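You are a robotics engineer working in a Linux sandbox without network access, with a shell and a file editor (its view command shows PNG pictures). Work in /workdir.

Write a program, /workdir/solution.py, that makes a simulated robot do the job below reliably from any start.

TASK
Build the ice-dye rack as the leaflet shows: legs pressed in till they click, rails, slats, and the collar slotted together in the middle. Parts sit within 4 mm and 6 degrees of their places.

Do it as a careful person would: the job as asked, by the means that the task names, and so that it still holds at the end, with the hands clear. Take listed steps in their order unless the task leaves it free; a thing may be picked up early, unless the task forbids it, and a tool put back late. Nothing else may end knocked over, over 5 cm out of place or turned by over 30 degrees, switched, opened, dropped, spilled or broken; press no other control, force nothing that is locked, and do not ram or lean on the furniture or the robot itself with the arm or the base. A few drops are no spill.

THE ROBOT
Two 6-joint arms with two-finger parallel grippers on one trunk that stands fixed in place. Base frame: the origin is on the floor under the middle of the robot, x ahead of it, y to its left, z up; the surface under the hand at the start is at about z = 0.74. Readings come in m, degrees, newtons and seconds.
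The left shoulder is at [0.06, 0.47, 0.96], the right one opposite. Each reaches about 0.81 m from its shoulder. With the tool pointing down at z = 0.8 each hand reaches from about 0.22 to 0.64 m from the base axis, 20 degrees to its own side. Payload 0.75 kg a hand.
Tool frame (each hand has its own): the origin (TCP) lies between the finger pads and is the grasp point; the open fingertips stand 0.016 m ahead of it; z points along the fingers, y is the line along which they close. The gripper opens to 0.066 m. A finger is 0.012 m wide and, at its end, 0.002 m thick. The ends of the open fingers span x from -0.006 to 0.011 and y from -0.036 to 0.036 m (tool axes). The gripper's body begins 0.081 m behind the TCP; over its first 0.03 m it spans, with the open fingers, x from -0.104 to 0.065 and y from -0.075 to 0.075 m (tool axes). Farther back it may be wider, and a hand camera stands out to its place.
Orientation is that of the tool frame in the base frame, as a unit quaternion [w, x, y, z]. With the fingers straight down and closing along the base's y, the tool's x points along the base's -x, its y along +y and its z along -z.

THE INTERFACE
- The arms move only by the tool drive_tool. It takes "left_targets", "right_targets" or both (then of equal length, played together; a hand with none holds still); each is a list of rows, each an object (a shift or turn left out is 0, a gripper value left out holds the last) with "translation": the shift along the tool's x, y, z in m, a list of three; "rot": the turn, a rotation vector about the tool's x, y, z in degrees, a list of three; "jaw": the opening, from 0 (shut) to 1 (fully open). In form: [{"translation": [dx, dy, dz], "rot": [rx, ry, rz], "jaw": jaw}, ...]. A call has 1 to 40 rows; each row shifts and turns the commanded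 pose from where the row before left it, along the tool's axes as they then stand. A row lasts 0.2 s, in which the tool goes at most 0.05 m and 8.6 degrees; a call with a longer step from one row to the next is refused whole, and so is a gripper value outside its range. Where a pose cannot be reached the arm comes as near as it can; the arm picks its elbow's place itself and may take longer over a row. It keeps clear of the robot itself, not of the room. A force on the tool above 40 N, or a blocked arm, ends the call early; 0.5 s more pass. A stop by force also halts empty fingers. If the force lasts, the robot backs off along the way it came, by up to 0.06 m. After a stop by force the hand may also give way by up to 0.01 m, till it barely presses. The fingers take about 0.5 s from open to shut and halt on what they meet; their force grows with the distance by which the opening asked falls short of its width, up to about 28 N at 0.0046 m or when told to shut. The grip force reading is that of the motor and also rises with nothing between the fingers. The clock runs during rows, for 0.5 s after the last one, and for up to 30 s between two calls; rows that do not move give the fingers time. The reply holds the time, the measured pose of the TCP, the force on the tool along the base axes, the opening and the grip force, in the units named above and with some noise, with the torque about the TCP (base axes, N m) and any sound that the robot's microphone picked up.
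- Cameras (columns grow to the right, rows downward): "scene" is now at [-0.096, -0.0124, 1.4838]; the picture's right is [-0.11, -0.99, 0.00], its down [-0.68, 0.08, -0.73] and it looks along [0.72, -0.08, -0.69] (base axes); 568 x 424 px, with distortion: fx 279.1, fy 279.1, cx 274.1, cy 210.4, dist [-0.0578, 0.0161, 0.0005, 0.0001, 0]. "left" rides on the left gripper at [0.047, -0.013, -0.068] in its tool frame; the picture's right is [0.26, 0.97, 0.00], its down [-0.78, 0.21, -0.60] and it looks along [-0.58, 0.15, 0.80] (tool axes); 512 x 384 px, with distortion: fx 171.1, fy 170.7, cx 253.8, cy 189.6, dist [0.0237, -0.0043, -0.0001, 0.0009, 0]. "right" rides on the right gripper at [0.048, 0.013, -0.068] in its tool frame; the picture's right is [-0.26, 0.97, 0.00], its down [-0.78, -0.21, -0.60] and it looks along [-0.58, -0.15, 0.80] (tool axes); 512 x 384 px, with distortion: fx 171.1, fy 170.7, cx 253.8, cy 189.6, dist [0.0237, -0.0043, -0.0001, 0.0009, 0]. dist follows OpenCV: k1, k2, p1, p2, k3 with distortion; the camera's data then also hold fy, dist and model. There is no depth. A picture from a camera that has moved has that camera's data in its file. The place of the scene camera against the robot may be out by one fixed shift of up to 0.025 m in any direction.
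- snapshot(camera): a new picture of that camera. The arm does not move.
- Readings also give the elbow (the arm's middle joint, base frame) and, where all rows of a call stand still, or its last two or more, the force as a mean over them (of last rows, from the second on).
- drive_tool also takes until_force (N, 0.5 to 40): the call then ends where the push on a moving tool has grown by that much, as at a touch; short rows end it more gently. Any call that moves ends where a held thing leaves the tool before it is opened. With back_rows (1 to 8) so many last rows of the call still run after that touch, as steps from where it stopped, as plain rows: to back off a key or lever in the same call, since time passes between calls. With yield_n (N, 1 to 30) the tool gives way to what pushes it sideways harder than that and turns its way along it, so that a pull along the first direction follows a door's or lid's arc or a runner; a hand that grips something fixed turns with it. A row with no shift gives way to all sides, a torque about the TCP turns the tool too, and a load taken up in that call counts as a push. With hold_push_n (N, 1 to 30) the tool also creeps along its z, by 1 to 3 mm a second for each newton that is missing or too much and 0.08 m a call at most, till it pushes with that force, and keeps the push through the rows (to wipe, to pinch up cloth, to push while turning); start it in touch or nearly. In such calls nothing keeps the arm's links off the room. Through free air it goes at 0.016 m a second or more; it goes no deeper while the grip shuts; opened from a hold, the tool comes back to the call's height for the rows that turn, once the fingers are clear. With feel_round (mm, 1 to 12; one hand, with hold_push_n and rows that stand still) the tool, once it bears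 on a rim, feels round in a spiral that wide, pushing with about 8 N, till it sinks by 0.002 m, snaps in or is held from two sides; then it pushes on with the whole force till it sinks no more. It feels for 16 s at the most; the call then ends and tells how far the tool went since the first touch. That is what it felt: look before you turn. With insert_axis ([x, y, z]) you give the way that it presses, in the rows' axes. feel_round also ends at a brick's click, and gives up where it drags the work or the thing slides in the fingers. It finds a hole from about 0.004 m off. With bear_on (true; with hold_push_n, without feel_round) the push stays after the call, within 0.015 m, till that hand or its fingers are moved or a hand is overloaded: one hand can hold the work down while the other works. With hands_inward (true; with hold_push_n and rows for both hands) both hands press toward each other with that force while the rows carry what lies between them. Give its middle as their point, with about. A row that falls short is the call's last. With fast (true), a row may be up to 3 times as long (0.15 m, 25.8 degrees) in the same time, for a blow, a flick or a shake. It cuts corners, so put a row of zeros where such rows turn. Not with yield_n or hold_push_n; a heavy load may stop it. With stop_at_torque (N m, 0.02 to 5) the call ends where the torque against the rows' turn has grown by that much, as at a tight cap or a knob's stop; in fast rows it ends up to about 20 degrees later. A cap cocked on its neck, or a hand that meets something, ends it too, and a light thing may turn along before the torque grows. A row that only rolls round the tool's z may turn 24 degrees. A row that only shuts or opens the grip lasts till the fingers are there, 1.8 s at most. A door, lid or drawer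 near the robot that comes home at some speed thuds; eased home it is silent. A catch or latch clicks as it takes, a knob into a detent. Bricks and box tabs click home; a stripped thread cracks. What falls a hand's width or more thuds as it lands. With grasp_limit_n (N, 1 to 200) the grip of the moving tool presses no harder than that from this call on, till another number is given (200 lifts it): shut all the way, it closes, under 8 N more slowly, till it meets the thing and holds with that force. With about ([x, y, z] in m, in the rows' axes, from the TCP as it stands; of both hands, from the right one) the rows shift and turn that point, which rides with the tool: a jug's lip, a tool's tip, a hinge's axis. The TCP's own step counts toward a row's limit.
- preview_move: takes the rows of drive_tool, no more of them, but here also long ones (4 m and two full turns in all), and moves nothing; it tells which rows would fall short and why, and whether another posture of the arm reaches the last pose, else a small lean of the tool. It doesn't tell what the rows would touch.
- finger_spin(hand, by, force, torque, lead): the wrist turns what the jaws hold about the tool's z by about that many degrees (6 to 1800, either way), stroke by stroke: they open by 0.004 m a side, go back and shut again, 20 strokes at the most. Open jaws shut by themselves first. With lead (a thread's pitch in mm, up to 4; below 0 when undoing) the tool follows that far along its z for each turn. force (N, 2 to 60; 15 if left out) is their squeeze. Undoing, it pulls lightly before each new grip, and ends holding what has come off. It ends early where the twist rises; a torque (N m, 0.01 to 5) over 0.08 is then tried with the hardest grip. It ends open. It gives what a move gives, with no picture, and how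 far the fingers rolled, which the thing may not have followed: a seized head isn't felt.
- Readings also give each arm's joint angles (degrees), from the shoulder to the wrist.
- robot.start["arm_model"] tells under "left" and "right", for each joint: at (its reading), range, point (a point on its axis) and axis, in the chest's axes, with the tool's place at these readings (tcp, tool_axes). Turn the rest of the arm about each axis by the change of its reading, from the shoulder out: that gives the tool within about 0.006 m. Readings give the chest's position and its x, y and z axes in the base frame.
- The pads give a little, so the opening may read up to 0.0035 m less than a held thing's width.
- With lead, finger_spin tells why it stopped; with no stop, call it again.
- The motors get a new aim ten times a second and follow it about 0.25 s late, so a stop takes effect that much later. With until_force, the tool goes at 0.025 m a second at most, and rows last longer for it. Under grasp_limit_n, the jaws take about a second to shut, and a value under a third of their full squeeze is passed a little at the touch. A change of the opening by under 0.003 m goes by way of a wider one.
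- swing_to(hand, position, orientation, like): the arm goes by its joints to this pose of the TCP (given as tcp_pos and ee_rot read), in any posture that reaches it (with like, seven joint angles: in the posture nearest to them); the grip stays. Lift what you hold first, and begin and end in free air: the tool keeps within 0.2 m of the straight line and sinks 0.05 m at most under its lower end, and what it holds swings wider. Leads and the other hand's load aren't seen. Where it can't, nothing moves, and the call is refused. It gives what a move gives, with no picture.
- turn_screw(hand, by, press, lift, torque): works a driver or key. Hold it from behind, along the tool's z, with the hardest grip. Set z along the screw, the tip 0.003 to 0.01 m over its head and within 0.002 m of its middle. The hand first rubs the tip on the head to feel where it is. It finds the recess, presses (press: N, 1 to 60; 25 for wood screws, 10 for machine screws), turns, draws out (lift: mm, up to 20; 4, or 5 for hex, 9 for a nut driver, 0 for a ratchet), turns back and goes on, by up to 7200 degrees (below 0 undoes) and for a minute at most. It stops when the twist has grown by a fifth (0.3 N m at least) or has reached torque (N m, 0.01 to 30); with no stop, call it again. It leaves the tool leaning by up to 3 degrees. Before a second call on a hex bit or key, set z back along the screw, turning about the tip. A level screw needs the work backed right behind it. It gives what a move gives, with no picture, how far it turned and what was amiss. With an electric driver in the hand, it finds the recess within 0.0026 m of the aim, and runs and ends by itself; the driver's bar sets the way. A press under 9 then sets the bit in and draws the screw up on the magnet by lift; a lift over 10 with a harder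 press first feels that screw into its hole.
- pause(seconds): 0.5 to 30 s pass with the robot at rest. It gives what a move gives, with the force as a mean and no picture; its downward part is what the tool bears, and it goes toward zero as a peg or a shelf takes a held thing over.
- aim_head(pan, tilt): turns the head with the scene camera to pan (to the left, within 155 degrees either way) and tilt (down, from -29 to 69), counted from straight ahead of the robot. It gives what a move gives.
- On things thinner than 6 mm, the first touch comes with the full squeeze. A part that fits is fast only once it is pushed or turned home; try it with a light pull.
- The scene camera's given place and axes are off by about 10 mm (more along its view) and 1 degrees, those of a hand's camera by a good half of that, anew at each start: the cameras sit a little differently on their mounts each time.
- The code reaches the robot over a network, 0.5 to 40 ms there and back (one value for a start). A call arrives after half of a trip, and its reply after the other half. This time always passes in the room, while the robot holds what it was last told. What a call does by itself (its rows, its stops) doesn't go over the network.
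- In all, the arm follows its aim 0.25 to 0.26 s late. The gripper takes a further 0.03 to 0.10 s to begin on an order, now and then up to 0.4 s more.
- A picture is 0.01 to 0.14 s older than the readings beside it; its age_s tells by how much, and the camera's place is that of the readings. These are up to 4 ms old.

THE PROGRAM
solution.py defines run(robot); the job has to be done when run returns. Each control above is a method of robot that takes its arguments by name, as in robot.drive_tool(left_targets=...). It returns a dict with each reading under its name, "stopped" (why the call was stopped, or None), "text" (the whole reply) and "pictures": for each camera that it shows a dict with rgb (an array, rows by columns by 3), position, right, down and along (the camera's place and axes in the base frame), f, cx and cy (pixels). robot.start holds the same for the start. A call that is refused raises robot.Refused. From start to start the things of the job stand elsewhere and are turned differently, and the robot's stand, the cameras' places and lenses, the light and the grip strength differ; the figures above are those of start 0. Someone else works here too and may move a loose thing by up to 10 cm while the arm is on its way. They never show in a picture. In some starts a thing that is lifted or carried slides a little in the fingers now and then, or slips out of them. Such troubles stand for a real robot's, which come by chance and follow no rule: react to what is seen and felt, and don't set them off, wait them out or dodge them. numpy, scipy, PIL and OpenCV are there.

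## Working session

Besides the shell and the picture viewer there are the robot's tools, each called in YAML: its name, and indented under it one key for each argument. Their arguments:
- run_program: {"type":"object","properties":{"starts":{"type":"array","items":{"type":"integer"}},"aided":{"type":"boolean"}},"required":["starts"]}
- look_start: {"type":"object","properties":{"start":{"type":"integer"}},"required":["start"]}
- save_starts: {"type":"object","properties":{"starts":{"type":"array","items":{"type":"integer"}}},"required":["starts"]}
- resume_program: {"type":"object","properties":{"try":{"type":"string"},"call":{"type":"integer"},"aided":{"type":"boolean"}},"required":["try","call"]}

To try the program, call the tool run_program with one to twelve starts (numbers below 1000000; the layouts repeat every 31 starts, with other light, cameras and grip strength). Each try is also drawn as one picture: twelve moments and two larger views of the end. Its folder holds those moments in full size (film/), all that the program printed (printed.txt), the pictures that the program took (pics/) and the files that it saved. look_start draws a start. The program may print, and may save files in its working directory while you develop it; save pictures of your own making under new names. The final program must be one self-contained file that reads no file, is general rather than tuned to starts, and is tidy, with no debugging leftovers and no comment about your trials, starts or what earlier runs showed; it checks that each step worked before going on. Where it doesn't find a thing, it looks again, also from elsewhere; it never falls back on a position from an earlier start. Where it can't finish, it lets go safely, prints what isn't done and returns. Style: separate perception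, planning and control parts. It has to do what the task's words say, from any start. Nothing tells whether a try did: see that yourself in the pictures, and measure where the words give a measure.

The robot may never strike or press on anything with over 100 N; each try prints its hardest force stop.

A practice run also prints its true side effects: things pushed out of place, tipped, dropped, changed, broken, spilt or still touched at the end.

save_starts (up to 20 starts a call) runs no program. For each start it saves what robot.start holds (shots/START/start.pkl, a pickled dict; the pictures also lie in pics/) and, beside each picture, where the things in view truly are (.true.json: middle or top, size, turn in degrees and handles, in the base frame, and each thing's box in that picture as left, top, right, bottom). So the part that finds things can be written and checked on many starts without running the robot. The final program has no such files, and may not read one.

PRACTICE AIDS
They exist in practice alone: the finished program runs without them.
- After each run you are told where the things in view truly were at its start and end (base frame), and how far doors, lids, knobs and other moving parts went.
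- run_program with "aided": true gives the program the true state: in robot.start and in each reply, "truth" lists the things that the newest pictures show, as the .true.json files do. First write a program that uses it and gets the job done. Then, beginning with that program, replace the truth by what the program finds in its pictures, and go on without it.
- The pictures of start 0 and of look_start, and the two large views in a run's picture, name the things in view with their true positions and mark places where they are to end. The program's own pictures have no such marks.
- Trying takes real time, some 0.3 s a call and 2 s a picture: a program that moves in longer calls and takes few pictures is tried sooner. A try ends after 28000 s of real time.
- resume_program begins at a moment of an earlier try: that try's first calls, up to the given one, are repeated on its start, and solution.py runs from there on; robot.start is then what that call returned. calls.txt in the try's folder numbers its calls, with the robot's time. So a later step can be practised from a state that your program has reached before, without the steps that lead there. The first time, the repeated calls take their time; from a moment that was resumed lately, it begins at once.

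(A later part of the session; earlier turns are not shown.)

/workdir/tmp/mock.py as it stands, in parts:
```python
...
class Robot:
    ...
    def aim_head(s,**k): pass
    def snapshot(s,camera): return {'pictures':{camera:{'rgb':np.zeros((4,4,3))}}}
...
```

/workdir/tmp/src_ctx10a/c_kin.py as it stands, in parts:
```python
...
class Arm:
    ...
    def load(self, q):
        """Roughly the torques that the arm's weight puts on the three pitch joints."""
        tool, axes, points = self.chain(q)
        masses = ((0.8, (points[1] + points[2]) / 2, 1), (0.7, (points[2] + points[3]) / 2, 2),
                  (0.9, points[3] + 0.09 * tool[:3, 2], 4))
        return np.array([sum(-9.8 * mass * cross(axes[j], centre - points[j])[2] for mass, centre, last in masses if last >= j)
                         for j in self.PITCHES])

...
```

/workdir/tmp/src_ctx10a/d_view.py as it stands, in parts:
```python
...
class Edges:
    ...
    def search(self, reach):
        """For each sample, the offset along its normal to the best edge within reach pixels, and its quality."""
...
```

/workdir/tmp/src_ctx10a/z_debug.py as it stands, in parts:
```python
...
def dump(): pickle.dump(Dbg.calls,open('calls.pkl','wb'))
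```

```bash
cd /workdir; cat tmp/sum.sh; cat tmp/seg.sh; wc -l runs/024_start142/debug.txt; cut -c1-220 runs/024_start142/debug.txt | head -70
```

```text
#!/bin/bash
# short log of a run: sum.sh RUN [from_t] [to_t]
awk -v a=${2:-0} -v b=${3:-99999} '$1>=a && $1<=b' /workdir/runs/$1/debug.txt | grep -E "> move|DESC|ACCEPT|STOPPED|take = False|> (search|rethink|confirm|reseat|review|put_down|hand_over|drag_pan|recover|unclick|let_go)|'pop'|CAP" | sed -E 's/\[site[^]]*\]//g; s/ lean / /g; s/ open [0-9]+ c[0-9.]+\]//g; s/^ *([0-9]+)\.[0-9] +[0-9]+ +/\1 /; s/> move plan/MOVE/; s/DESCENDED/D/' | cut -c1-110
#!/bin/bash
awk -v a=$2 -v b=$3 '$1>=a && $1<=b' /workdir/runs/$1/debug.txt | sed -E 's/^ *([0-9.]+) +[0-9]+ +/\1 /; s/ +/ /g; s/\[ /[/g' | cut -c1-${4:-130}
715 runs/024_start142/debug.txt
   0.0    1  > survey
   0.0    1   ANCHOR left adrift moved [ 0.3  0.5 -1.7]
   0.0    1   ANCHOR right adrift moved [-0.2  0.1 -0.5]
   4.4    1   STOPPED stopped in row 7 (left hand): the arm was blocked (upper arm on something outside); the commanded pose is now the measured one
   4.4    1  > recover
   6.2    1   < grip left 78.1 = 66.1
   7.0    1   < grip right 78.1 = 66.1
   7.0    1  > survey
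   7.0    1   ANCHOR left adrift moved [ 0.   0.2 -0.1]
   7.0    1   ANCHOR right adrift moved [-0.1  0.1 -0.3]
  10.4    1   STOPPED stopped in row 3 (left hand): the arm was blocked (upper arm on something outside); the commanded pose is now the measured one
  10.4    1  > recover
  12.2    1   < grip left 78.1 = 66.1
  12.9    1   < grip right 78.1 = 66.1
  12.9    1  > survey
  12.9    1   ANCHOR left adrift moved [ 0.4  0.5 -0.6]
  12.9    1   ANCHOR right adrift moved [ 0.   0.  -0.7]
  18.5   13   look 1 scene bo0:0.85/1.0 pa1:0.76/1.0 ra2:0.86/1.0 ra3:0.82/1.0 lo4:0.86/1.0 sh7:0.91/1.0 sh8:0.93/1.0 sl10:0.95/1.0 sl11:0.95/1.0 sl12:0.95/1.0 sl13:0.95/1.0 sl14:0.95/1.0 le17:0.86/0.9 le18:0.77/1.0 le19
  32.6   17   look 2 left bo0:0.87/0.2 d[59.9 -5.8  8.8] [-1.7  0.2  5.7] ra2:0.87/0.6 ra3:0.81/1.0
  32.6   21   look 3 right bo0:0.88/0.4 d[ 15.6  32.6 -15.4] [-3.5  0.4 -2.2] pa1:0.82/0.2 d[ 14.7  31.6 -15. ] [-3.5  0.5 -2. ] lo4:0.96/1.0 sh7:0.94/0.9 le19:0.85/1.0 lo5:0.72/0.6 le20:0.70/0.9
  42.4   21   STOPPED stopped in row 6 (left hand): the arm was blocked (forearm on something outside); the commanded pose is now the measured one
  42.4   21  > recover
  44.2   21   < grip left 78.1 = 66.1
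  44.9   21   < grip right 78.1 = 66.1
  44.9   21  > survey
  44.9   21   ANCHOR left adrift moved [-0.1  0.2  0. ]
  44.9   21   ANCHOR right adrift moved [-0.2  0.  -1.5]
  50.1   25   look 4 scene bo0:0.69/0.9 pa1:0.77/1.0 ra2:0.89/1.0 ra3:0.83/1.0 lo4:0.85/1.0 lo5:0.92/0.9 sh7:0.92/1.0 sh8:0.92/1.0 sl10:0.95/1.0 sl11:0.95/1.0 sl12:0.95/1.0 sl13:0.95/1.0 sl14:0.95/1.0 le17:0.86/1.0 le18:
  54.7   25   STOPPED stopped in row 4 (left hand): the arm was blocked (upper arm on something outside); the commanded pose is now the measured one
  54.7   25  > recover
  56.5   25   < grip left 78.1 = 66.1
  57.3   25   < grip right 78.1 = 66.1
  57.3   25  > survey
  57.3   25   ANCHOR left adrift moved [-0.3  0.3 -0.2]
  57.3   25   ANCHOR right adrift moved [-0.7 -0.3 -1. ]
  61.6   28   look 5 scene bo0:0.68/1.0 pa1:0.75/1.0 ra2:0.88/1.0 ra3:0.84/1.0 lo4:0.86/1.0 lo5:0.92/0.9 sh7:0.91/1.0 sh8:0.93/1.0 sl10:0.95/1.0 sl11:0.95/1.0 sl12:0.95/1.0 sl13:0.95/1.0 sl14:0.95/1.0 le17:0.86/1.0 le18:
  66.3   28   STOPPED stopped in row 4 (left hand): the arm was blocked (upper arm on something outside); the commanded pose is now the measured one
  66.3   28  > recover
  68.2   28   < grip left 78.1 = 66.1
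  68.9   28   < grip right 78.1 = 66.1
  68.9   28  > survey
  68.9   28   ANCHOR left adrift moved [-0.1  0.1 -0.2]
  68.9   28   ANCHOR right adrift moved [-1.5  0.3 -1.7]
  73.3   31   look 6 scene bo0:0.69/0.9 pa1:0.74/1.0 ra2:0.88/1.0 ra3:0.83/1.0 lo4:0.86/1.0 lo5:0.92/0.9 sh7:0.91/1.0 sh8:0.94/1.0 sl10:0.95/1.0 sl11:0.95/1.0 sl12:0.95/1.0 sl13:0.95/1.0 sl14:0.95/1.0 le17:0.86/1.0 le18:
  77.6   31   STOPPED stopped in row 4 (left hand): the arm was blocked (upper arm on something outside); the commanded pose is now the measured one
  77.6   31  > recover
  79.5   31   < grip left 78.1 = 66.1
  80.2   31   < grip right 78.1 = 66.1
  80.2   31  > survey
  80.2   31   ANCHOR left adrift moved [-1.3 -1.  -1.2]
  80.2   31   ANCHOR right adrift moved [-2.2  1.1 -1.7]
  84.5   34   look 7 scene bo0:0.70/0.9 pa1:0.75/1.0 ra2:0.88/1.0 ra3:0.85/1.0 lo4:0.86/1.0 lo5:0.92/0.9 sh7:0.91/1.0 sh8:0.94/1.0 sl10:0.95/1.0 sl11:0.95/1.0 sl12:0.95/1.0 sl13:0.95/1.0 sl14:0.95/1.0 le17:0.86/1.0 le18:
  89.0   34   STOPPED stopped in row 5 (left hand): the arm was blocked (upper arm on something outside); the commanded pose is now the measured one
  89.0   34  > recover
  90.8   34   < grip left 78.1 = 66.1
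  91.5   34   < grip right 78.1 = 66.1
  91.5   34  > survey
  91.5   34   ANCHOR left adrift moved [-0.4  0.3 -0.5]
  91.5   34   ANCHOR right adrift moved [-0.6  0.1 -0.7]
  96.0   37   look 8 scene bo0:0.69/1.0 pa1:0.74/1.0 ra2:0.90/1.0 ra3:0.84/1.0 lo4:0.87/1.0 lo5:0.92/0.9 sh7:0.90/1.0 sh8:0.94/1.0 sl10:0.95/1.0 sl11:0.95/1.0 sl12:0.95/1.0 sl13:0.95/1.0 sl14:0.95/1.0 le17:0.86/1.0 le18:
 100.5   37   STOPPED stopped in row 5 (left hand): the arm was blocked (upper arm on something outside); the commanded pose is now the measured one
 100.5   37  > recover
 102.3   38   < grip left 78.1 = 66.1
 103.0   38   < grip right 78.1 = 66.1
 103.0   38  > survey
 103.0   38   ANCHOR left adrift moved [ 0.1  0.1 -0.3]
 103.0   38   ANCHOR right adrift moved [-1.7  0.1 -1.7]
 107.6   40   look 9 scene bo0:0.69/1.0 pa1:0.74/1.0 ra2:0.90/1.0 ra3:0.84/1.0 lo4:0.85/1.0 lo5:0.92/0.9 sh7:0.90/1.0 sh8:0.94/1.0 sl10:0.95/1.0 sl11:0.95/1.0 sl12:0.95/1.0 sl13:0.95/1.0 sl14:0.95/1.0 le17:0.86/1.0 le18:
 112.1   43   look 10 left bo0:0.83/0.2 d[ 0.8 -0.5 -0.8] [ 0.2 -0.   0.1] ra2:0.86/0.4 ra3:0.84/0.9
 112.1   45   look 11 right bo0:0.92/0.4 d[-0.3  0.  -0.3] [-0.1 -0.  -0.1] pa1:0.83/0.4 d[-0.4 -0.1 -0.3] [-0.1 -0.  -0.1] lo4:0.95/1.0 lo5:0.82/0.3 sh7:0.95/0.7 le19:0.83/1.0
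```

```bash
cd /workdir; cat tmp/lk.py; cut -c1-260 runs/024_start147/debug.txt | head -20; cat runs/024_start147/printed.txt | tail -20
```

```text
# usage: lk.py RUNDIR N [N...]  replays looks and draws overlays.  env: S scale, BOX=x0,y0,x1,y1, PRE=1 (before update), G gamma, RAW=1
exec(open('/workdir/tmp/off.py').read())
def load(run,n):
    start=pickle.load(open(f'/workdir/runs/{run}/looks/start.pkl','rb'))
    st,camera,data,idx,search,truth=pickle.load(open(f'/workdir/runs/{run}/looks/{n:03d}.pkl','rb'))
    b=Belief(start); e,P,parts,q,gap,seen=st
    b.errors,b.P,b.q,b.gap,b.seen_at=e,P,q,gap,seen
    for p,d in zip(b.parts,parts):
        d=dict(d); d['parent']=b.parts[d['parent']] if isinstance(d['parent'],int) else d['parent']
        if d['seat']:
            s=Seat.__new__(Seat); vars(s).update(d['seat']); d['seat']=s
        vars(p).update(d)
    b._cache={}
    data=dict(data,rgb=cv2.imdecode(data['rgb'],1))
    return b,camera,data,[b.parts[i] for i in idx],search,truth
def nm(x): return '%s%d'%(x.kind[:2],(x.rows.start-66)//6)
def replay(run,n):
    b,camera,data,parts,search,truth=load(run,n)
    v=View(b,camera,data)
    if not os.environ.get('PRE'):
        if camera in HANDS: v.align()
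        v.track(parts)
        for k in search: v.detect(k)
    return b,v,truth
if __name__=='__main__' and sys.argv[0].endswith('lk.py'):
    ims=[]; box=os.environ.get('BOX'); box=box and [int(x) for x in box.split(',')]
    for n in map(int,sys.argv[2:]):
        b,v,truth=replay(sys.argv[1],n)
        print(n,v.name,' '.join('%s:%.2f/%.1f%s'%(nm(p),m.score,m.seen,'' if m.good else '!') for p,m in v.matches.items()))
        S=int(os.environ.get('S',2)); G=float(os.environ.get('G',1))
        if os.environ.get('RAW'): ims.append(draw(v.picture,[],flip=v.name!='scene',scale=S,box=box,gamma=G))
        ims.append(overlay(v,S,box,G))
    grid(ims,int(os.environ.get('C',2)))
   0.0    1  > survey
   0.0    1   ANCHOR left adrift moved [-0.1  0.  -1. ]
   0.0    1   ANCHOR right adrift moved [ 0.   0.1 -3. ]
   6.5   13   look 1 scene bo0:0.47/1.0 lo4:0.86/1.0 lo5:0.90/1.0 sh7:0.91/1.0 sh8:0.90/1.0 sl10:0.96/1.0 sl11:0.96/1.0 sl12:0.96/1.0 sl13:0.96/1.0 le17:0.91/1.0 le18:0.84/1.0 le19:0.80/0.9 le20:0.79/1.0
    eyes.study(hand, data, self.belief.parts, list(COUNTS)[1:])
    ~~~~~~~~~~^^^^^^^^^^^^^^^^^^^^^^^^^^^^^^^^^^^^^^^^^^^^^^^^^
  File "solution.py", line 2814, in study
    v=_study(self,camera,data,parts,search); out=[]
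  File "solution.py", line 1433, in study
    view.align()
    ~~~~~~~~~~^^
  File "solution.py", line 1190, in align
    T, S = self._expect(belief.pan)
           ~~~~~~~~~~~~^^^^^^^^^^^^
  File "solution.py", line 1106, in _expect
    T, J = self.belief.relative(self.belief.locate(thing), self._located())
                                ~~~~~~~~~~~~~~~~~~^^^^^^^
  File "solution.py", line 840, in locate
    T, J = self._child(thing.parent, thing.local, thing.rows)
           ~~~~~~~~~~~^^^^^^^^^^^^^^^^^^^^^^^^^^^^^^^^^^^^^^^
  File "solution.py", line 846, in _child
    T = base @ local
        ~~~~~^~~~~~~
ValueError: matmul: Input operand 1 does not have enough dimensions (has 0, gufunc core with signature (n?,k),(k,m?)->(n?,m?) requires 1)
```

```bash
cd /workdir; ls runs/024_start142 runs/024_start142/film shots/18 shots/18/pics; cat src/c_kin.py; python3 - <<'E'
import pickle,numpy as np
np.set_printoptions(precision=3,suppress=True,linewidth=200)
c=pickle.load(open('runs/024_start142/calls.pkl','rb'))
s=pickle.load(open('runs/024_start142/looks/start.pkl','rb'))
print({k:v for k,v in s.items() if k in('left_tcp_pos','left_elbow','left_joint angles','chest position')})
for r in c[:14]: print(r['t'],r['left_tcp_pos'],r['left_elbow'],r['left_joint angles'],r['stopped'])
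for t in s['truth']: print(t['name'],t.get('middle'),t.get('top'),t.get('size'),t.get('turn'))
E
```

```text
runs/024_start142:
calls.pkl
calls.txt
debug.txt
film
film.png
looks
pics
printed.txt
solution.py

runs/024_start142/film:
00_0s.png
01_85s.png
02_261s.png
03_426s.png
04_539s.png
05_854s.png
06_956s.png
07_1109s.png
08_1213s.png
09_1315s.png
10_1468s.png
11_1518s.png

shots/18:
pics
start.pkl

shots/18/pics:
000_left.json
000_left.png
000_left.true.json
000_right.json
000_right.png
000_right.true.json
000_scene.json
000_scene.png
000_scene.true.json


# ======================================================================================
# Arm kinematics
# ======================================================================================
HANDS = ('left', 'right')
OTHER = {'left': 'right', 'right': 'left'}
TOOL_DOWN = np.diag([-1.0, 1.0, -1.0])


class Arm:
    """One arm: waist, shoulder, elbow, forearm roll, wrist pitch, wrist roll.

    The true tool pose differs from the one read by an error vector: joint offsets, sag of the three
    pitch joints per N m, link lengths, a nudge of the base, a local remainder, and the camera's mount.
    """
    UPPER_LEAN = 11.23 * DEG
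    PITCHES = [1, 2, 4]
    HAND_BALLS = np.array([(2, 32, -17, 47), (2, -32, -17, 47), (0, 48, -85, 54), (0, -48, -85, 54),
                           (-63, 0, -109, 63), (35, 0, -78, 48), (0, 0, -178, 60)]) * MM
    OFFSETS, SAG, LINKS, BASE, SLACK, MOUNT = (slice(a, b) for a, b in ((0, 6), (6, 9), (9, 12), (12, 18), (18, 24), (24, 30)))
    DOUBT = np.r_[np.full(6, 2.0 * DEG), np.array([0.1, 0.3, 0.4]) * DEG, np.full(3, 1.5 * MM),
                  np.full(3, 4.5 * MM), np.full(3, 0.3 * DEG), np.full(3, 0.45 * MM), np.full(3, 0.12 * DEG),
                  np.array([4.5, 4.5, 6.0]) * MM, np.full(3, 0.4 * DEG)]

    def __init__(self, start, hand):
        model = start['arm_model'][hand]
        points = np.array(model['point'])
        self.shoulder = np.array(start['chest position']) + points[1] @ np.array(start['chest axes'])
        self.links = np.linalg.norm(np.diff([points[1], points[3], points[5], model['tcp']], axis=0), axis=1)
        self.limits = np.array(model['range'])[[0, 1, 3, 4, 5, 6]] * DEG
        self.mount = inv(read_pose(start, hand)) @ camera_pose(start['pictures'][hand])

    def chain(self, q, longer=0.0):
        """The tool pose, and each joint's axis and a point on it."""
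        upper, fore, hand = self.links + longer
        R1 = rot(EZ * q[0])
        side = R1[:, 1]
        elbow = self.shoulder + upper * (rot(side * (q[1] + self.UPPER_LEAN)) @ EZ)
        R3 = rot(side * (q[1] + q[2])) @ R1
        wrist = elbow + fore * R3[:, 2]
        R4 = R3 @ rot(EZ * q[3])
        R5 = R4 @ rot(EY * q[4])
        tool = pose(wrist + hand * R5[:, 2], R5 @ rot(EZ * q[5]))
        axes = np.array([EZ, side, side, R3[:, 2], R4[:, 1], R5[:, 2]])
        return tool, axes, np.array([self.shoulder, self.shoulder, elbow, wrist, wrist, wrist])

    def forward(self, q):
        return self.chain(q)[0]

    def body_gap(self, q):
        """The gap between the hand and the robot's platform or the arm's own foot, for a stack of joint readings."""
        def outside(across, up):
            return np.hypot(across.clip(0), up.clip(0)) + np.maximum(across, up).clip(None, 0)

        flat = q.reshape(-1, 6)
        upper = Rotation.from_euler('ZY', flat[:, :2] + (0, self.UPPER_LEAN)).as_matrix()
        fore = Rotation.from_euler('ZY', np.c_[flat[:, 0], flat[:, 1] + flat[:, 2]]).as_matrix()
        tool = fore @ Rotation.from_euler('ZYZ', flat[:, 3:]).as_matrix()
        wrist = self.links[0] * upper[..., 2] + self.links[1] * fore[..., 2]
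        x, y, z = (wrist[..., None] + tool @ (self.HAND_BALLS[:, :3] + EZ * self.links[2]).T).transpose(1, 0, 2)
        gaps = np.minimum(outside(x - 0.096, z + 0.142), outside(np.hypot(x, y) - 0.09, z + 0.082)) - self.HAND_BALLS[:, 3]
        return gaps.min(1).reshape(q.shape[:-1])

    def inverse(self, T, longer=0.0, straightest=1.0):
        """Joint angles with the elbow up and the wrist bent one way, for a pose or a stack of poses."""
        upper, fore, hand = self.links + longer
        w = T[..., :3, 3] - hand * T[..., :3, 2] - self.shoulder
        waist = np.arctan2(w[..., 1], w[..., 0])
        bend = np.arccos((((w * w).sum(-1) - upper ** 2 - fore ** 2) / (2 * upper * fore)).clip(-1, straightest))
        lean = (np.arctan2(np.hypot(w[..., 0], w[..., 1]), w[..., 2])
                - np.arctan2(fore * np.sin(bend), upper + fore * np.cos(bend)))
        c, s, cp, sp = np.cos(waist), np.sin(waist), np.cos(lean + bend), np.sin(lean + bend)
        rows = np.stack([np.stack(row, -1) for row in ((c * cp, s * cp, -sp), (-s, c, 0 * c), (c * sp, s * sp, cp))], -2)
        M = rows @ T[..., :3, :3]
        return np.stack([waist, lean - self.UPPER_LEAN, bend + self.UPPER_LEAN, np.arctan2(M[..., 1, 2], M[..., 0, 2]),
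                         np.arccos(M[..., 2, 2].clip(-1, 1)), np.arctan2(M[..., 2, 1], -M[..., 2, 0])], -1)

    def raised(self, q, angle):
        """The arm swung up at the shoulder; once the upper arm stands upright, at the elbow."""
        share = np.clip(q[1] + self.UPPER_LEAN - 4 * DEG, 0, angle)
        return q - np.array([0, share, angle - share, 0, 0, 0])

    def load(self, q):
        """Roughly the torques that the arm's weight puts on the three pitch joints."""
        tool, axes, points = self.chain(q)
        masses = ((0.8, (points[1] + points[2]) / 2, 1), (0.7, (points[2] + points[3]) / 2, 2),
                  (0.9, points[3] + 0.09 * tool[:3, 2], 4))
        return np.array([sum(-9.8 * mass * cross(axes[j], centre - points[j])[2] for mass, centre, last in masses if last >= j)
                         for j in self.PITCHES])

    def true_pose(self, q, error):
        """Where the tool is when the joints read q, and how that depends on the error vector."""
        load = self.load(q)
        angles = q + error[self.OFFSETS]
        angles[self.PITCHES] += error[self.SAG] * load
        tool, axes, points = self.chain(angles, error[self.LINKS])
        J = np.zeros((6, len(error)))
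        J[:, self.OFFSETS] = np.vstack([cross(axes, tool[:3, 3] - points).T, axes.T])
        J[:, self.SAG] = J[:, self.PITCHES] * load
        J[:3, self.LINKS] = np.array([unit(points[2] - points[1]), axes[3], axes[5]]).T
        J[:, self.BASE] = lever(tool[:3, 3] - self.shoulder)
        J[:, self.SLACK] = np.eye(6)
        return nudged(self._base(error) @ tool, error[self.SLACK]), J

    def reading_for(self, T, error):
        """The joint readings at which the tool is truly at T."""
        q = self.rough_reading(nudged(T, -error[self.SLACK]), error)
        q[self.PITCHES] -= error[self.SAG] * self.load(q)
        return q

    def rough_reading(self, T, error):
        """As reading_for, for a stack of poses, leaving out the smallest terms. The elbow stays a little bent."""
        straightest = math.cos(10 * DEG + error[self.OFFSETS][2])
        return self.inverse(inv(self._base(error)) @ T, error[self.LINKS], straightest) - error[self.OFFSETS]

    def _base(self, error):
        return nudged(pose(self.shoulder), error[self.BASE]) @ pose(-self.shoulder)


def read_pose(reading, hand):
    w, x, y, z = reading[hand + '_ee_rot']
    return pose(reading[hand + '_tcp_pos'], Rotation.from_quat([x, y, z, w]).as_matrix())


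def camera_pose(data):
    return pose(data['position'], Rotation.from_matrix(np.array([data['right'], data['down'], data['along']]).T).as_matrix())
{'left_tcp_pos': [0.4427, 0.7326, 1.0572], 'left_joint angles': [-34.4, 22.8, 0.0, 58.9, -0.2, 99.5, -34.2], 'left_elbow': [0.201, 0.567, 1.2132], 'chest position': [0.0, -0.0002, 0.9599]}
4.4 [0.4667, 0.579, 1.0368] [0.1792, 0.5018, 1.2401] [-14.9, 12.6, 0.0, 78.0, -0.3, 90.0, -18.7] stopped in row 7 (left hand): the arm was blocked (upper arm on something outside); the commanded pose is now the measured one
5.5 [0.4669, 0.5796, 1.0374] [0.1792, 0.5018, 1.2401] [-14.9, 12.6, 0.0, 77.9, -0.3, 90.0, -18.7] None
6.2 [0.467, 0.5797, 1.0375] [0.1792, 0.5018, 1.2401] [-15.0, 12.6, 0.0, 77.9, -0.3, 90.1, -18.7] None
7.0 [0.467, 0.5797, 1.0376] [0.1792, 0.5018, 1.2401] [-15.0, 12.6, 0.0, 77.9, -0.3, 90.1, -18.7] None
10.4 [0.4643, 0.572, 1.0301] [0.178, 0.4991, 1.24] [-14.0, 12.3, 0.0, 79.8, -0.4, 89.3, -17.1] stopped in row 3 (left hand): the arm was blocked (upper arm on something outside); the commanded pose is now the measured one
11.5 [0.4642, 0.5738, 1.0314] [0.178, 0.5002, 1.2401] [-14.2, 12.3, 0.0, 79.5, -0.4, 89.5, -17.2] None
12.2 [0.4642, 0.5741, 1.0316] [0.178, 0.5002, 1.2401] [-14.2, 12.3, 0.0, 79.5, -0.4, 89.5, -17.2] None
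12.9 [0.4643, 0.5743, 1.0317] [0.178, 0.5002, 1.2401] [-14.3, 12.3, 0.0, 79.4, -0.4, 89.5, -17.2] None
17.0 [0.4018, 0.4018, 1.0017] [0.1139, 0.459, 1.2608] [11.2, -0.9, 0.0, 102.4, 0.1, 78.6, -0.3] None
18.5 [0.401, 0.4007, 1.0012] [0.1119, 0.4591, 1.2608] [11.4, -1.2, 0.0, 102.8, 0.1, 78.2, -0.2] None
32.6 [0.3426, 0.3014, 0.9632] [0.098, 0.4471, 1.2631] [30.7, -2.9, 0.0, 112.3, 0.3, 70.0, 30.9] None
42.4 [0.4894, 0.308, 0.9466] [0.179, 0.418, 1.237] [23.7, 13.9, 0.0, 94.9, -8.0, 58.4, 21.5] stopped in row 6 (left hand): the arm was blocked (forearm on something outside); the commanded pose is now the measured one
43.5 [0.4894, 0.3081, 0.9467] [0.179, 0.418, 1.237] [23.6, 13.9, 0.0, 94.9, -8.0, 58.5, 21.5] None
44.2 [0.4895, 0.3081, 0.9468] [0.179, 0.418, 1.237] [23.6, 13.9, 0.0, 94.9, -8.0, 58.5, 21.5] None
drip pan None None [0.27, 0.2, 0.024] None
notched rail None None [0.236, 0.018, 0.022] None
notched rail None None [0.236, 0.018, 0.022] None
rack slat None None [0.012, 0.18, 0.012] None
rack slat None None [0.012, 0.18, 0.012] None
rack slat None None [0.012, 0.18, 0.012] None
rack slat None None [0.012, 0.18, 0.012] None
rack slat None None [0.012, 0.18, 0.012] None
long collar wall None None [0.18, 0.01, 0.04] None
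short collar wall None None [0.136, 0.01, 0.04] None
long collar wall None None [0.18, 0.01, 0.04] None
short collar wall None None [0.136, 0.01, 0.04] None
rack leg None None [0.018, 0.018, 0.065] None
rack leg None None [0.018, 0.018, 0.065] None
rack leg None None [0.018, 0.018, 0.065] None
rack leg None None [0.018, 0.018, 0.065] None
```

View /workdir/runs/024_start142/film/00_0s.png

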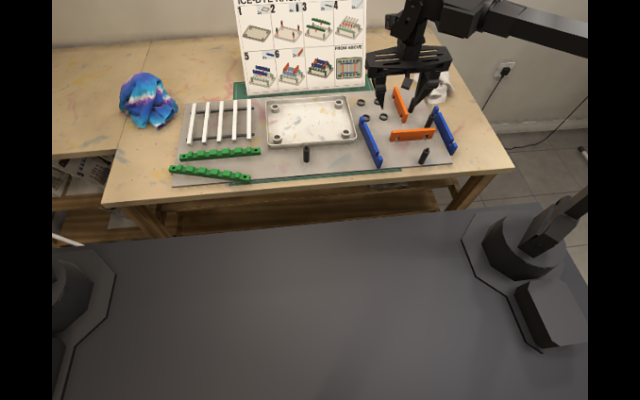

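View /workdir/runs/024_start142/film/01_85s.png

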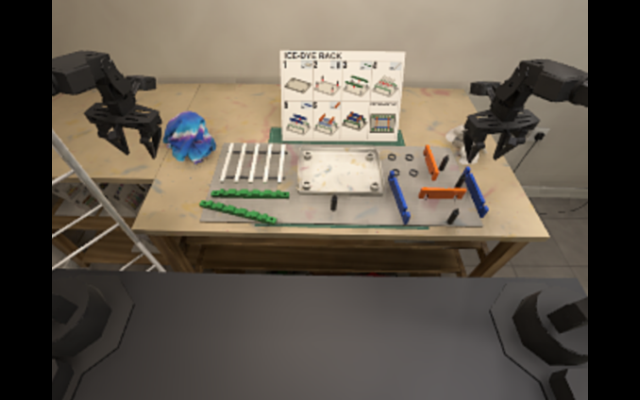

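```bash
cd /workdir; python3 - <<'E'
import pickle,numpy as np,json,glob
np.set_printoptions(precision=3,suppress=True,linewidth=200)
for i in range(31):
    s=pickle.load(open(f'shots/{i}/start.pkl','rb'))
    t=json.load(open(f'shots/{i}/pics/000_scene.true.json'))
    if i==0: print(type(t), t.keys() if isinstance(t,dict) else t[0])
    T=t if isinstance(t,list) else t.get('things')
    extra=[(x['name'],x.get('middle_m') or x.get('middle') or x.get('top')) for x in T if 'rack' not in x['name'] and 'wall' not in x['name'] and 'rail' not in x['name']]
    print(i,np.array(s['left_tcp_pos']),np.array(s['left_elbow']),np.array(s['left_joint angles'])[[0,1,3]],np.array(s['right_tcp_pos']),np.array(s['right_joint angles'])[[0,1,3]])
print(T[0]); print(extra)
E
cat runs/024_start142/printed.txt | tail; ls runs | sed 's/.*start//' | awk '{print $1%31}' | sort -n | uniq -c | tr '\n' ' '
```

```text
<class 'dict'> dict_keys(['time_s', 'things'])
0 [0.373 0.189 0.981] [0.155 0.384 1.238] [41.9 13.5 87.3] [ 0.345 -0.079  1.034] [53.9 26.8 56.9]
1 [0.299 0.47  1.037] [0.002 0.47  1.26 ] [ -0.1 -22.2 116.7] [ 0.37  -0.273  0.982] [ 32.4   3.9 100.4]
2 [0.313 0.166 1.048] [0.123 0.395 1.25 ] [50.2  7.5 83. ] [ 0.278 -0.083  1.053] [60.6 17.5 67.8]
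3 [0.284 0.059 1.065] [0.145 0.315 1.21 ] [61.3 24.  55.4] [ 0.374 -0.187  0.981] [42.  13.9 86.9]
4 [0.346 0.076 1.014] [0.171 0.316 1.2  ] [54.  27.1 60.2] [ 0.357 -0.218  1.058] [40.3  6.3 82.6]
5 [0.324 0.143 0.995] [0.139 0.372 1.239] [51.1 13.  85.5] [ 0.319 -0.154  1.05 ] [50.7 10.  79.1]
6 [0.298 0.47  1.038] [0.001 0.47  1.26 ] [  0.2 -22.3 116.7] [ 0.343 -0.24   1.064] [39.1  1.4 87.6]
7 [0.328 0.135 1.001] [0.143 0.366 1.236] [51.4 14.5 82. ] [ 0.388 -0.155  0.961] [43.8 20.9 80.3]
8 [0.338 0.105 1.007] [0.158 0.342 1.22 ] [52.7 20.6 72. ] [ 0.359 -0.214  1.001] [40.6  7.7 91.6]
9 [0.299 0.47  1.037] [0.001 0.47  1.26 ] [  0.1 -22.3 116.7] [ 0.327 -0.261  1.04 ] [38.1 -3.3 97.6]
10 [0.314 0.164 1.078] [0.125 0.392 1.249] [50.3  8.1 76.3] [ 0.339 -0.1    1.027] [52.9 21.6 66.6]
11 [0.331 0.126 1.056] [0.148 0.358 1.231] [51.8 16.5 68.7] [ 0.351 -0.227  1.036] [39.8  4.2 89.5]
12 [0.388 0.157 0.959] [0.177 0.358 1.219] [43.7 20.8 80.8] [ 0.369 -0.198  0.981] [41.4 11.9 89.8]
13 [0.338 0.106 0.981] [0.159 0.34  1.218] [52.7 21.1 76.1] [ 0.344 -0.238  1.065] [39.2  1.8 86.9]
14 [0.277 0.088 1.074] [0.132 0.344 1.229] [60.4 17.1 64.4] [ 0.412 -0.282  1.055] [28.1  8.1 80.7]
15 [0.352 0.041 1.001] [0.186 0.285 1.168] [55.8 35.8 48. ] [ 0.354 -0.223  1.069] [40.   5.2 81.8]
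16 [0.335 0.114 1.033] [0.153 0.349 1.225] [52.3 18.7 69.9] [ 0.26  -0.129  1.082] [59.6  7.8 76. ]
17 [0.334 0.118 1.016] [0.152 0.352 1.227] [52.1 18.  74.1] [ 0.321 -0.15   1.041] [50.8 10.7 79.9]
18 [0.284 0.059 1.083] [0.146 0.311 1.207] [61.4 25.  50.4] [ 0.31  -0.171  1.086] [50.1  6.5 77. ]
19 [0.282 0.068 1.058] [0.14  0.326 1.218] [61.1 21.4 61. ] [ 0.351 -0.228  1.048] [39.8  4.1 87.2]
20 [0.34  0.1   0.995] [0.161 0.336 1.216] [53.  22.  72.2] [ 0.347 -0.235  1.078] [39.4  2.8 83.2]
21 [0.299 0.47  1.037] [0.002 0.47  1.26 ] [ -0.1 -22.3 116.7] [ 0.324 -0.343  1.014] [ 25.6 -11.4 111.3]
22 [0.329 0.13  1.039] [0.144 0.364 1.234] [51.6 15.1 73.9] [ 0.328 -0.133  0.986] [51.5 15.4 83.8]
23 [0.452 0.354 1.012] [0.168 0.438 1.244] [16.5 10.5 85.6] [ 0.342 -0.088  1.012] [53.5 24.4 64.9]
24 [0.342 0.092 1.002] [0.164 0.33  1.212] [53.3 23.5 68.4] [ 0.376 -0.183  1.003] [42.2 14.1 82.3]
25 [0.285 0.052 1.063] [0.147 0.309 1.205] [61.6 25.5 53.3] [ 0.391 -0.27   1.022] [31.1  6.  89.8]
26 [0.333 0.119 1.021] [0.15  0.354 1.228] [52.1 17.5 74. ] [ 0.362 -0.208  1.018] [40.9  8.7 87.1]
27 [0.344 0.086 0.992] [0.167 0.325 1.207] [53.6 25.  67.9] [ 0.37  -0.195  1.017] [41.6 11.6 83.2]
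28 [0.397 0.132 0.959] [0.189 0.34  1.205] [45.1 25.6 73.2] [ 0.328 -0.134  1.06 ] [51.4 14.5 70.8]
29 [0.37  0.196 1.007] [0.149 0.392 1.242] [41.5 11.5 85.2] [ 0.342 -0.092  0.995] [53.3 23.6 69.6]
30 [0.347 0.073 1.012] [0.173 0.314 1.197] [54.2 27.9 59.4] [ 0.356 -0.22   1.004] [40.2  6.5 92.6]
{'name': 'drip pan', 'centre': [0.478, -0.035, 0.761], 'size': [0.27, 0.2, 0.024], 'yaw': -90.0, 'tilt': 0, 'foot_top_z': [0.749, 0.773], 'box': [231, 137, 319, 189]}
[('drip pan', None)]
Not done: 4 x leg, 2 x rail, 5 x slat, 2 x long wall, 2 x short wall
      2 0       6 1       2 2       5 3       6 4       4 5       1 6       2 7       6 8       8 9       5 10       2 11       6 12       4 13       5 14       2 15       1 16       1 17       3 18       4 19       2 20       1 21       1 22       1 23       2 25       2 26       2 28       1 30 
```

```bash
cd /workdir; python3 - <<'E'
import pickle,numpy as np,json,glob,re
np.set_printoptions(precision=3,suppress=True,linewidth=200)
rows=[]
for f in glob.glob('runs/*/looks/start.pkl')+glob.glob('shots/*/start.pkl'):
    n=int(re.search(r'(?:start|shots/)(\d+)',f).group(1))
    s=pickle.load(open(f,'rb'))
    if f.startswith('shots'): T=json.load(open(f'shots/{n}/pics/000_scene.true.json'))['things']
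    else: T=s.get('truth') or []
    pan=[t for t in T if t['name']=='drip pan']
    rows.append((n%31,n,tuple(np.round(s['left_tcp_pos'],2)),tuple(pan[0]['centre'][:2])+(pan[0]['yaw'],) if pan else None))
last=None
for r in sorted(set(rows),key=lambda r:r[:2]):
    if r[0]!=last: print(); print(r[0],end=': ')
    last=r[0]; print(r[1],'L%.2f,%.2f'%r[2][:2],'P',r[3] and '%.3f,%.3f,%.0f'%r[3],end=' | ')
E
```

```text
0: 0 L0.37,0.19 P 0.485,-0.026,173 | 31 L0.37,0.20 P 0.485,-0.026,173 | 
1: 1 L0.30,0.47 P 0.527,-0.135,-90 | 63 L0.30,0.47 P 0.527,-0.135,-90 | 
2: 2 L0.31,0.17 P 0.469,0.048,179 | 33 L0.40,0.23 P 0.469,0.048,179 | 
3: 3 L0.28,0.06 P 0.477,-0.035,-90 | 65 L0.35,0.05 P 0.477,-0.035,-90 | 
4: 4 L0.35,0.08 P 0.551,-0.012,-87 | 35 L0.27,0.10 P 0.551,-0.012,-87 | 97 L0.39,0.15 P 0.551,-0.012,-87 | 
5: 5 L0.32,0.14 P 0.464,-0.046,-101 | 67 L0.34,0.10 P 0.464,-0.046,-101 | 98 L0.26,0.12 P 0.464,-0.046,-101 | 129 L0.32,0.15 P 0.464,-0.046,-101 | 
6: 6 L0.30,0.47 P 0.528,-0.135,-90 | 99 L0.30,0.47 P 0.528,-0.135,-90 | 
7: 7 L0.33,0.14 P 0.516,-0.004,-87 | 100 L0.26,0.13 P 0.516,-0.004,-87 | 
8: 8 L0.34,0.11 P 0.477,-0.035,-90 | 39 L0.35,0.06 P 0.477,-0.035,-90 | 101 L0.34,0.11 P 0.477,-0.035,-90 | 132 L0.35,0.05 P 0.477,-0.035,-90 | 
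9: 9 L0.30,0.47 P None | 9 L0.30,0.47 P 0.477,-0.135,-90 | 40 L0.30,0.47 P 0.477,-0.135,-90 | 102 L0.30,0.47 P 0.477,-0.135,-90 | 
10: 10 L0.31,0.16 P 0.439,-0.035,2 | 10 L0.31,0.16 P None | 41 L0.37,0.19 P 0.439,-0.035,2 | 103 L0.26,0.12 P 0.439,-0.035,2 | 
11: 11 L0.33,0.13 P 0.478,-0.035,-90 | 42 L0.32,0.14 P 0.478,-0.035,-90 | 
12: 12 L0.39,0.16 P 0.527,-0.035,-90 | 12 L0.39,0.16 P None | 43 L0.34,0.11 P 0.527,-0.035,-90 | 105 L0.33,0.12 P 0.527,-0.035,-90 | 
13: 13 L0.34,0.11 P 0.464,-0.116,174 | 44 L0.35,0.04 P 0.464,-0.116,173 | 106 L0.35,0.06 P 0.464,-0.116,173 | 
14: 14 L0.28,0.09 P None | 14 L0.28,0.09 P 0.408,-0.061,167 | 107 L0.35,0.05 P 0.408,-0.061,167 | 138 L0.29,0.04 P 0.408,-0.061,167 | 
15: 15 L0.35,0.04 P 0.528,-0.085,-90 | 108 L0.28,0.05 P 0.527,-0.085,-90 | 139 L0.34,0.09 P 0.528,-0.085,-90 | 
16: 16 L0.34,0.11 P 0.527,0.015,-90 | 140 L0.28,0.09 P 0.527,0.015,-90 | 
17: 17 L0.33,0.12 P 0.527,0.015,-90 | 141 L0.27,0.10 P 0.527,0.015,-90 | 
18: 18 L0.28,0.06 P 0.577,-0.085,-90 | 142 L0.44,0.73 P 0.577,-0.085,-90 | 
19: 19 L0.28,0.07 P 0.528,-0.035,-90 | 50 L0.28,0.06 P 0.527,-0.035,-90 | 
20: 20 L0.34,0.10 P 0.436,-0.068,-2 | 82 L0.34,0.08 P 0.436,-0.068,-2 | 113 L0.28,0.08 P 0.436,-0.068,-2 | 
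21: 21 L0.30,0.47 P 0.441,-0.161,-5 | 145 L0.30,0.47 P 0.441,-0.161,-5 | 
22: 22 L0.33,0.13 P 0.527,0.015,-90 | 146 L0.38,0.18 P 0.527,0.015,-90 | 
23: 23 L0.45,0.35 P 0.450,0.066,-89 | 147 L0.42,0.28 P 0.450,0.066,-89 | 
24: 24 L0.34,0.09 P 0.477,-0.035,-90 | 
25: 25 L0.29,0.05 P 0.477,-0.085,-90 | 87 L0.28,0.08 P 0.477,-0.085,-90 | 
26: 26 L0.33,0.12 P 0.478,-0.035,-90 | 88 L0.33,0.12 P 0.477,-0.035,-90 | 
27: 27 L0.34,0.09 P 0.512,-0.065,-177 | 
28: 28 L0.40,0.13 P 0.477,0.015,-90 | 90 L0.28,0.08 P 0.477,0.015,-90 | 
29: 29 L0.37,0.20 P 0.527,0.015,-90 | 
30: 30 L0.35,0.07 P 0.478,-0.035,-90 | 92 L0.35,0.08 P 0.477,-0.035,-90 | 
```

```bash
cd /workdir; cp solution.py tmp/solution_024.py; cat > solution.py <<'E'
import pickle
def run(robot):
    out=[]
    for pan,tilt in ((50,35),(85,35),(120,35),(-70,35)):
        robot.aim_head(pan=pan,tilt=tilt)
        r=robot.snapshot(camera='scene'); out.append(r)
        print(pan,[ {k:v for k,v in t.items() if k!='box'} for t in r.get('truth',[]) if 'rack' not in t['name'] and 'wall' not in t['name'] and 'rail' not in t['name']])
    out.append(robot.snapshot(camera='left'))
    pickle.dump((robot.start,out),open('out.pkl','wb'))
E
```

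```text
(no output)
```

run_program:
  starts: [142]
  aided: true

```text
start 142: the program ran to its end; ended at 8 s after 9 calls; force stops 0; side effects: none; picture: runs/025_start142/film.png
truly, at the start (base frame, m): drip pan middle [0.577, -0.085, 0.761], turned -90.0 degrees; notched rail middle [0.405, 0.218, 0.76], turned -105.0 degrees; notched rail middle [0.472, 0.19, 0.76], turned -90.0 degrees; rack slat middle [0.607, 0.285, 0.761], turned -90.0 degrees; rack slat middle [0.607, 0.24, 0.761], turned -90.0 degrees; rack slat middle [0.607, 0.195, 0.761], turned -90.0 degrees; rack slat middle [0.607, 0.15, 0.761], turned -90.0 degrees; rack slat middle [0.607, 0.105, 0.761], turned -90.0 degrees; long collar wall middle [0.502, -0.504, 0.76], turned -180.0 degrees; short collar wall middle [0.617, -0.39, 0.769], turned -180.0 degrees; long collar wall middle [0.467, -0.255, 0.769], turned -174.0 degrees; short collar wall middle [0.481, -0.391, 0.769], turned -90.0 degrees; rack leg middle [0.428, -0.06, 0.781], turned -130.0 degrees; rack leg middle [0.604, -0.428, 0.781], turned -1.0 degrees; rack leg middle [0.523, -0.459, 0.781], turned 140.0 degrees; rack leg middle [0.387, -0.395, 0.781], turned 102.0 degrees
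truly, at the end (base frame, m): drip pan middle [0.577, -0.085, 0.761], turned -90.0 degrees; notched rail middle [0.472, 0.19, 0.76], turned -90.0 degrees; rack slat middle [0.607, 0.285, 0.761], turned -90.0 degrees; rack slat middle [0.607, 0.15, 0.761], turned -90.0 degrees; rack slat middle [0.607, 0.105, 0.761], turned -90.0 degrees; long collar wall middle [0.502, -0.504, 0.76], turned -180.0 degrees; short collar wall middle [0.617, -0.39, 0.769], turned -180.0 degrees; long collar wall middle [0.467, -0.255, 0.769], turned -174.0 degrees; short collar wall middle [0.481, -0.391, 0.769], turned -90.0 degrees; rack leg middle [0.428, -0.06, 0.781], turned -130.0 degrees; rack leg middle [0.604, -0.428, 0.781], turned -1.0 degrees; rack leg middle [0.523, -0.459, 0.781], turned 140.0 degrees; rack leg middle [0.387, -0.395, 0.781], turned 102.0 degrees; rack board middle [0.55, -0.085, 0.748], turned -90.0 degrees
50 [{'name': 'drip pan', 'centre': [0.577, -0.085, 0.761], 'size': [0.27, 0.2, 0.024], 'yaw': -90.0, 'tilt': 0, 'foot_top_z': [0.749, 0.773]}]
85 [{'name': 'drip pan', 'centre': [0.577, -0.085, 0.761], 'size': [0.27, 0.2, 0.024], 'yaw': -90.0, 'tilt': 0, 'foot_top_z': [0.749, 0.773]}]
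120 [{'name': 'drip pan', 'centre': [0.577, -0.085, 0.761], 'size': [0.27, 0.2, 0.024], 'yaw': -90.0, 'tilt': 0, 'foot_top_z': [0.749, 0.773]}]
-70 [{'name': 'drip pan', 'centre': [0.577, -0.085, 0.761], 'size': [0.27, 0.2, 0.024], 'yaw': -90.0, 'tilt': 0, 'foot_top_z': [0.749, 0.773]}]
```

```bash
cd /workdir; cp tmp/solution_024.py solution.py; python3 - <<'E'
import pickle,numpy as np,cv2
s,out=pickle.load(open('runs/025_start142/out.pkl','rb'))
ims=[np.asarray(list(r['pictures'].values())[0]['rgb'],np.uint8)[...,::-1] for r in out[:4]]
cv2.imwrite('tmp/a.png',np.vstack([np.hstack(ims[1::-1]),np.hstack(ims[2:])]))
E
```

```text
(no output)
```

View /workdir/tmp/a.png

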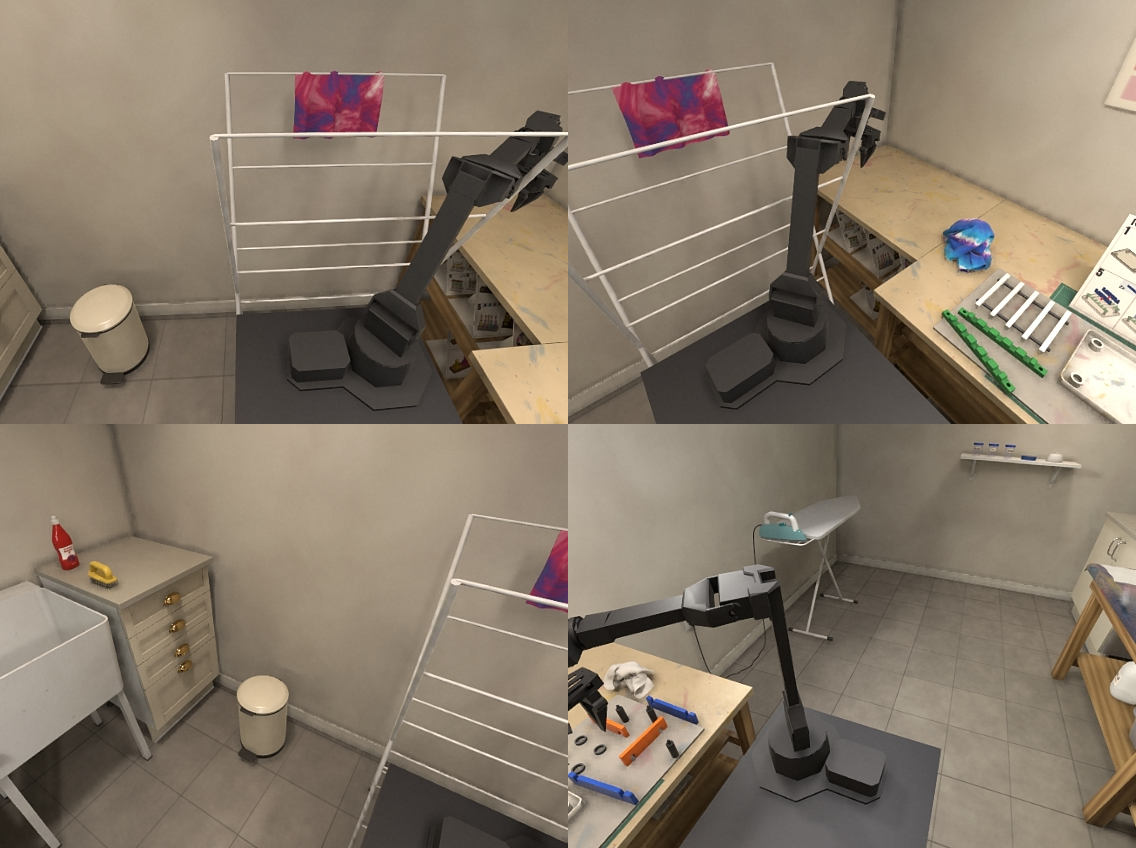

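save_starts:
  starts: [49,80,111,173,204,235,266,297,328,359,390,421,452,483,514,545,576,607,638,669]

```text
shots/49: start.pkl, pics/000_scene.true.json, pics/000_right.true.json, pics/000_left.true.json
shots/80: start.pkl, pics/000_scene.true.json, pics/000_right.true.json, pics/000_left.true.json
shots/111: start.pkl, pics/000_scene.true.json, pics/000_right.true.json, pics/000_left.true.json
shots/173: start.pkl, pics/000_scene.true.json, pics/000_right.true.json, pics/000_left.true.json
shots/204: start.pkl, pics/000_scene.true.json, pics/000_right.true.json, pics/000_left.true.json
shots/235: start.pkl, pics/000_scene.true.json, pics/000_right.true.json, pics/000_left.true.json
shots/266: start.pkl, pics/000_scene.true.json, pics/000_right.true.json, pics/000_left.true.json
shots/297: start.pkl, pics/000_scene.true.json, pics/000_right.true.json, pics/000_left.true.json
shots/328: start.pkl, pics/000_scene.true.json, pics/000_right.true.json, pics/000_left.true.json
shots/359: start.pkl, pics/000_scene.true.json, pics/000_right.true.json, pics/000_left.true.json
shots/390: start.pkl, pics/000_scene.true.json, pics/000_right.true.json, pics/000_left.true.json
shots/421: start.pkl, pics/000_scene.true.json, pics/000_right.true.json, pics/000_left.true.json
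shots/452: start.pkl, pics/000_scene.true.json, pics/000_right.true.json, pics/000_left.true.json
shots/483: start.pkl, pics/000_scene.true.json, pics/000_right.true.json, pics/000_left.true.json
shots/514: start.pkl, pics/000_scene.true.json, pics/000_right.true.json, pics/000_left.true.json
shots/545: start.pkl, pics/000_scene.true.json, pics/000_right.true.json, pics/000_left.true.json
shots/576: start.pkl, pics/000_scene.true.json, pics/000_right.true.json, pics/000_left.true.json
shots/607: start.pkl, pics/000_scene.true.json, pics/000_right.true.json, pics/000_left.true.json
shots/638: start.pkl, pics/000_scene.true.json, pics/000_right.true.json, pics/000_left.true.json
shots/669: start.pkl, pics/000_scene.true.json, pics/000_right.true.json, pics/000_left.true.json
```

```bash
cd /workdir; cat > tmp/st.py <<'E'
import pickle,numpy as np,json,glob,re,sys
np.set_printoptions(precision=2,suppress=True,linewidth=200)
for n in map(int,sys.argv[1:]):
    s=pickle.load(open(f'shots/{n}/start.pkl','rb'))
    print(n%31,n,np.array(s['left_tcp_pos']),np.array(s['left_elbow']),np.array(s['left_joint angles'])[[0,1,3]].round(),np.array(s['right_tcp_pos']))
E
python3 tmp/st.py 49 80 111 173 204 235 266 297 328 359 390 421 452 483 514 545 576 607 638 669; df -h /workdir | tail -1
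```

```text
18 49 [0.35 0.07 1.03] [0.18 0.31 1.2 ] [54. 29. 54.] [ 0.37 -0.2   1.04]
18 80 [0.34 0.1  1.03] [0.16 0.34 1.22] [53. 22. 66.] [ 0.31 -0.18  1.07]
18 111 [0.34 0.09 0.99] [0.16 0.33 1.21] [53. 23. 71.] [ 0.39 -0.25  0.99]
18 173 [0.35 0.06 1.03] [0.18 0.3  1.19] [55. 31. 50.] [ 0.45 -0.31  1.03]
18 204 [0.29 0.05 1.08] [0.15 0.31 1.2 ] [62. 27. 48.] [ 0.42 -0.3   1.04]
18 235 [0.35 0.06 0.98] [0.18 0.3  1.19] [55. 31. 60.] [ 0.36 -0.21  0.99]
18 266 [0.34 0.09 1.  ] [0.17 0.33 1.21] [53. 24. 68.] [ 0.34 -0.24  1.02]
18 297 [0.35 0.07 0.99] [0.17 0.31 1.2 ] [54. 28. 63.] [ 0.31 -0.16  1.07]
18 328 [0.27 0.09 1.07] [0.13 0.35 1.23] [60. 16. 67.] [ 0.4  -0.24  1.  ]
18 359 [0.34 0.08 1.  ] [0.17 0.32 1.2 ] [54. 26. 65.] [ 0.36 -0.21  1.04]
18 390 [0.34 0.08 1.  ] [0.17 0.32 1.2 ] [54. 26. 65.] [ 0.42 -0.29  1.05]
18 421 [0.29 0.05 1.06] [0.15 0.31 1.2 ] [62. 26. 53.] [ 0.39 -0.23  1.04]
18 452 [0.29 0.05 1.08] [0.15 0.3  1.2 ] [62. 27. 47.] [ 0.4  -0.26  1.05]
18 483 [0.35 0.07 0.99] [0.17 0.31 1.19] [54. 29. 62.] [ 0.35 -0.22  1.03]
18 514 [0.34 0.11 1.02] [0.15 0.35 1.22] [52. 19. 71.] [ 0.31 -0.16  1.05]
18 545 [0.28 0.07 1.05] [0.14 0.33 1.22] [61. 20. 65.] [ 0.34 -0.24  1.  ]
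18 576 [0.35 0.07 1.03] [0.17 0.31 1.19] [54. 29. 54.] [ 0.32 -0.16  1.07]
18 607 [0.34 0.09 0.99] [0.16 0.33 1.21] [53. 23. 71.] [ 0.36 -0.21  1.05]
18 638 [0.35 0.06 1.01] [0.18 0.3  1.19] [55. 31. 55.] [ 0.34 -0.24  1.08]
18 669 [0.28 0.06 1.04] [0.14 0.32 1.22] [61. 22. 63.] [ 0.3  -0.19  1.09]
/dev/vda        252G  7.5G   74G  10% /
```

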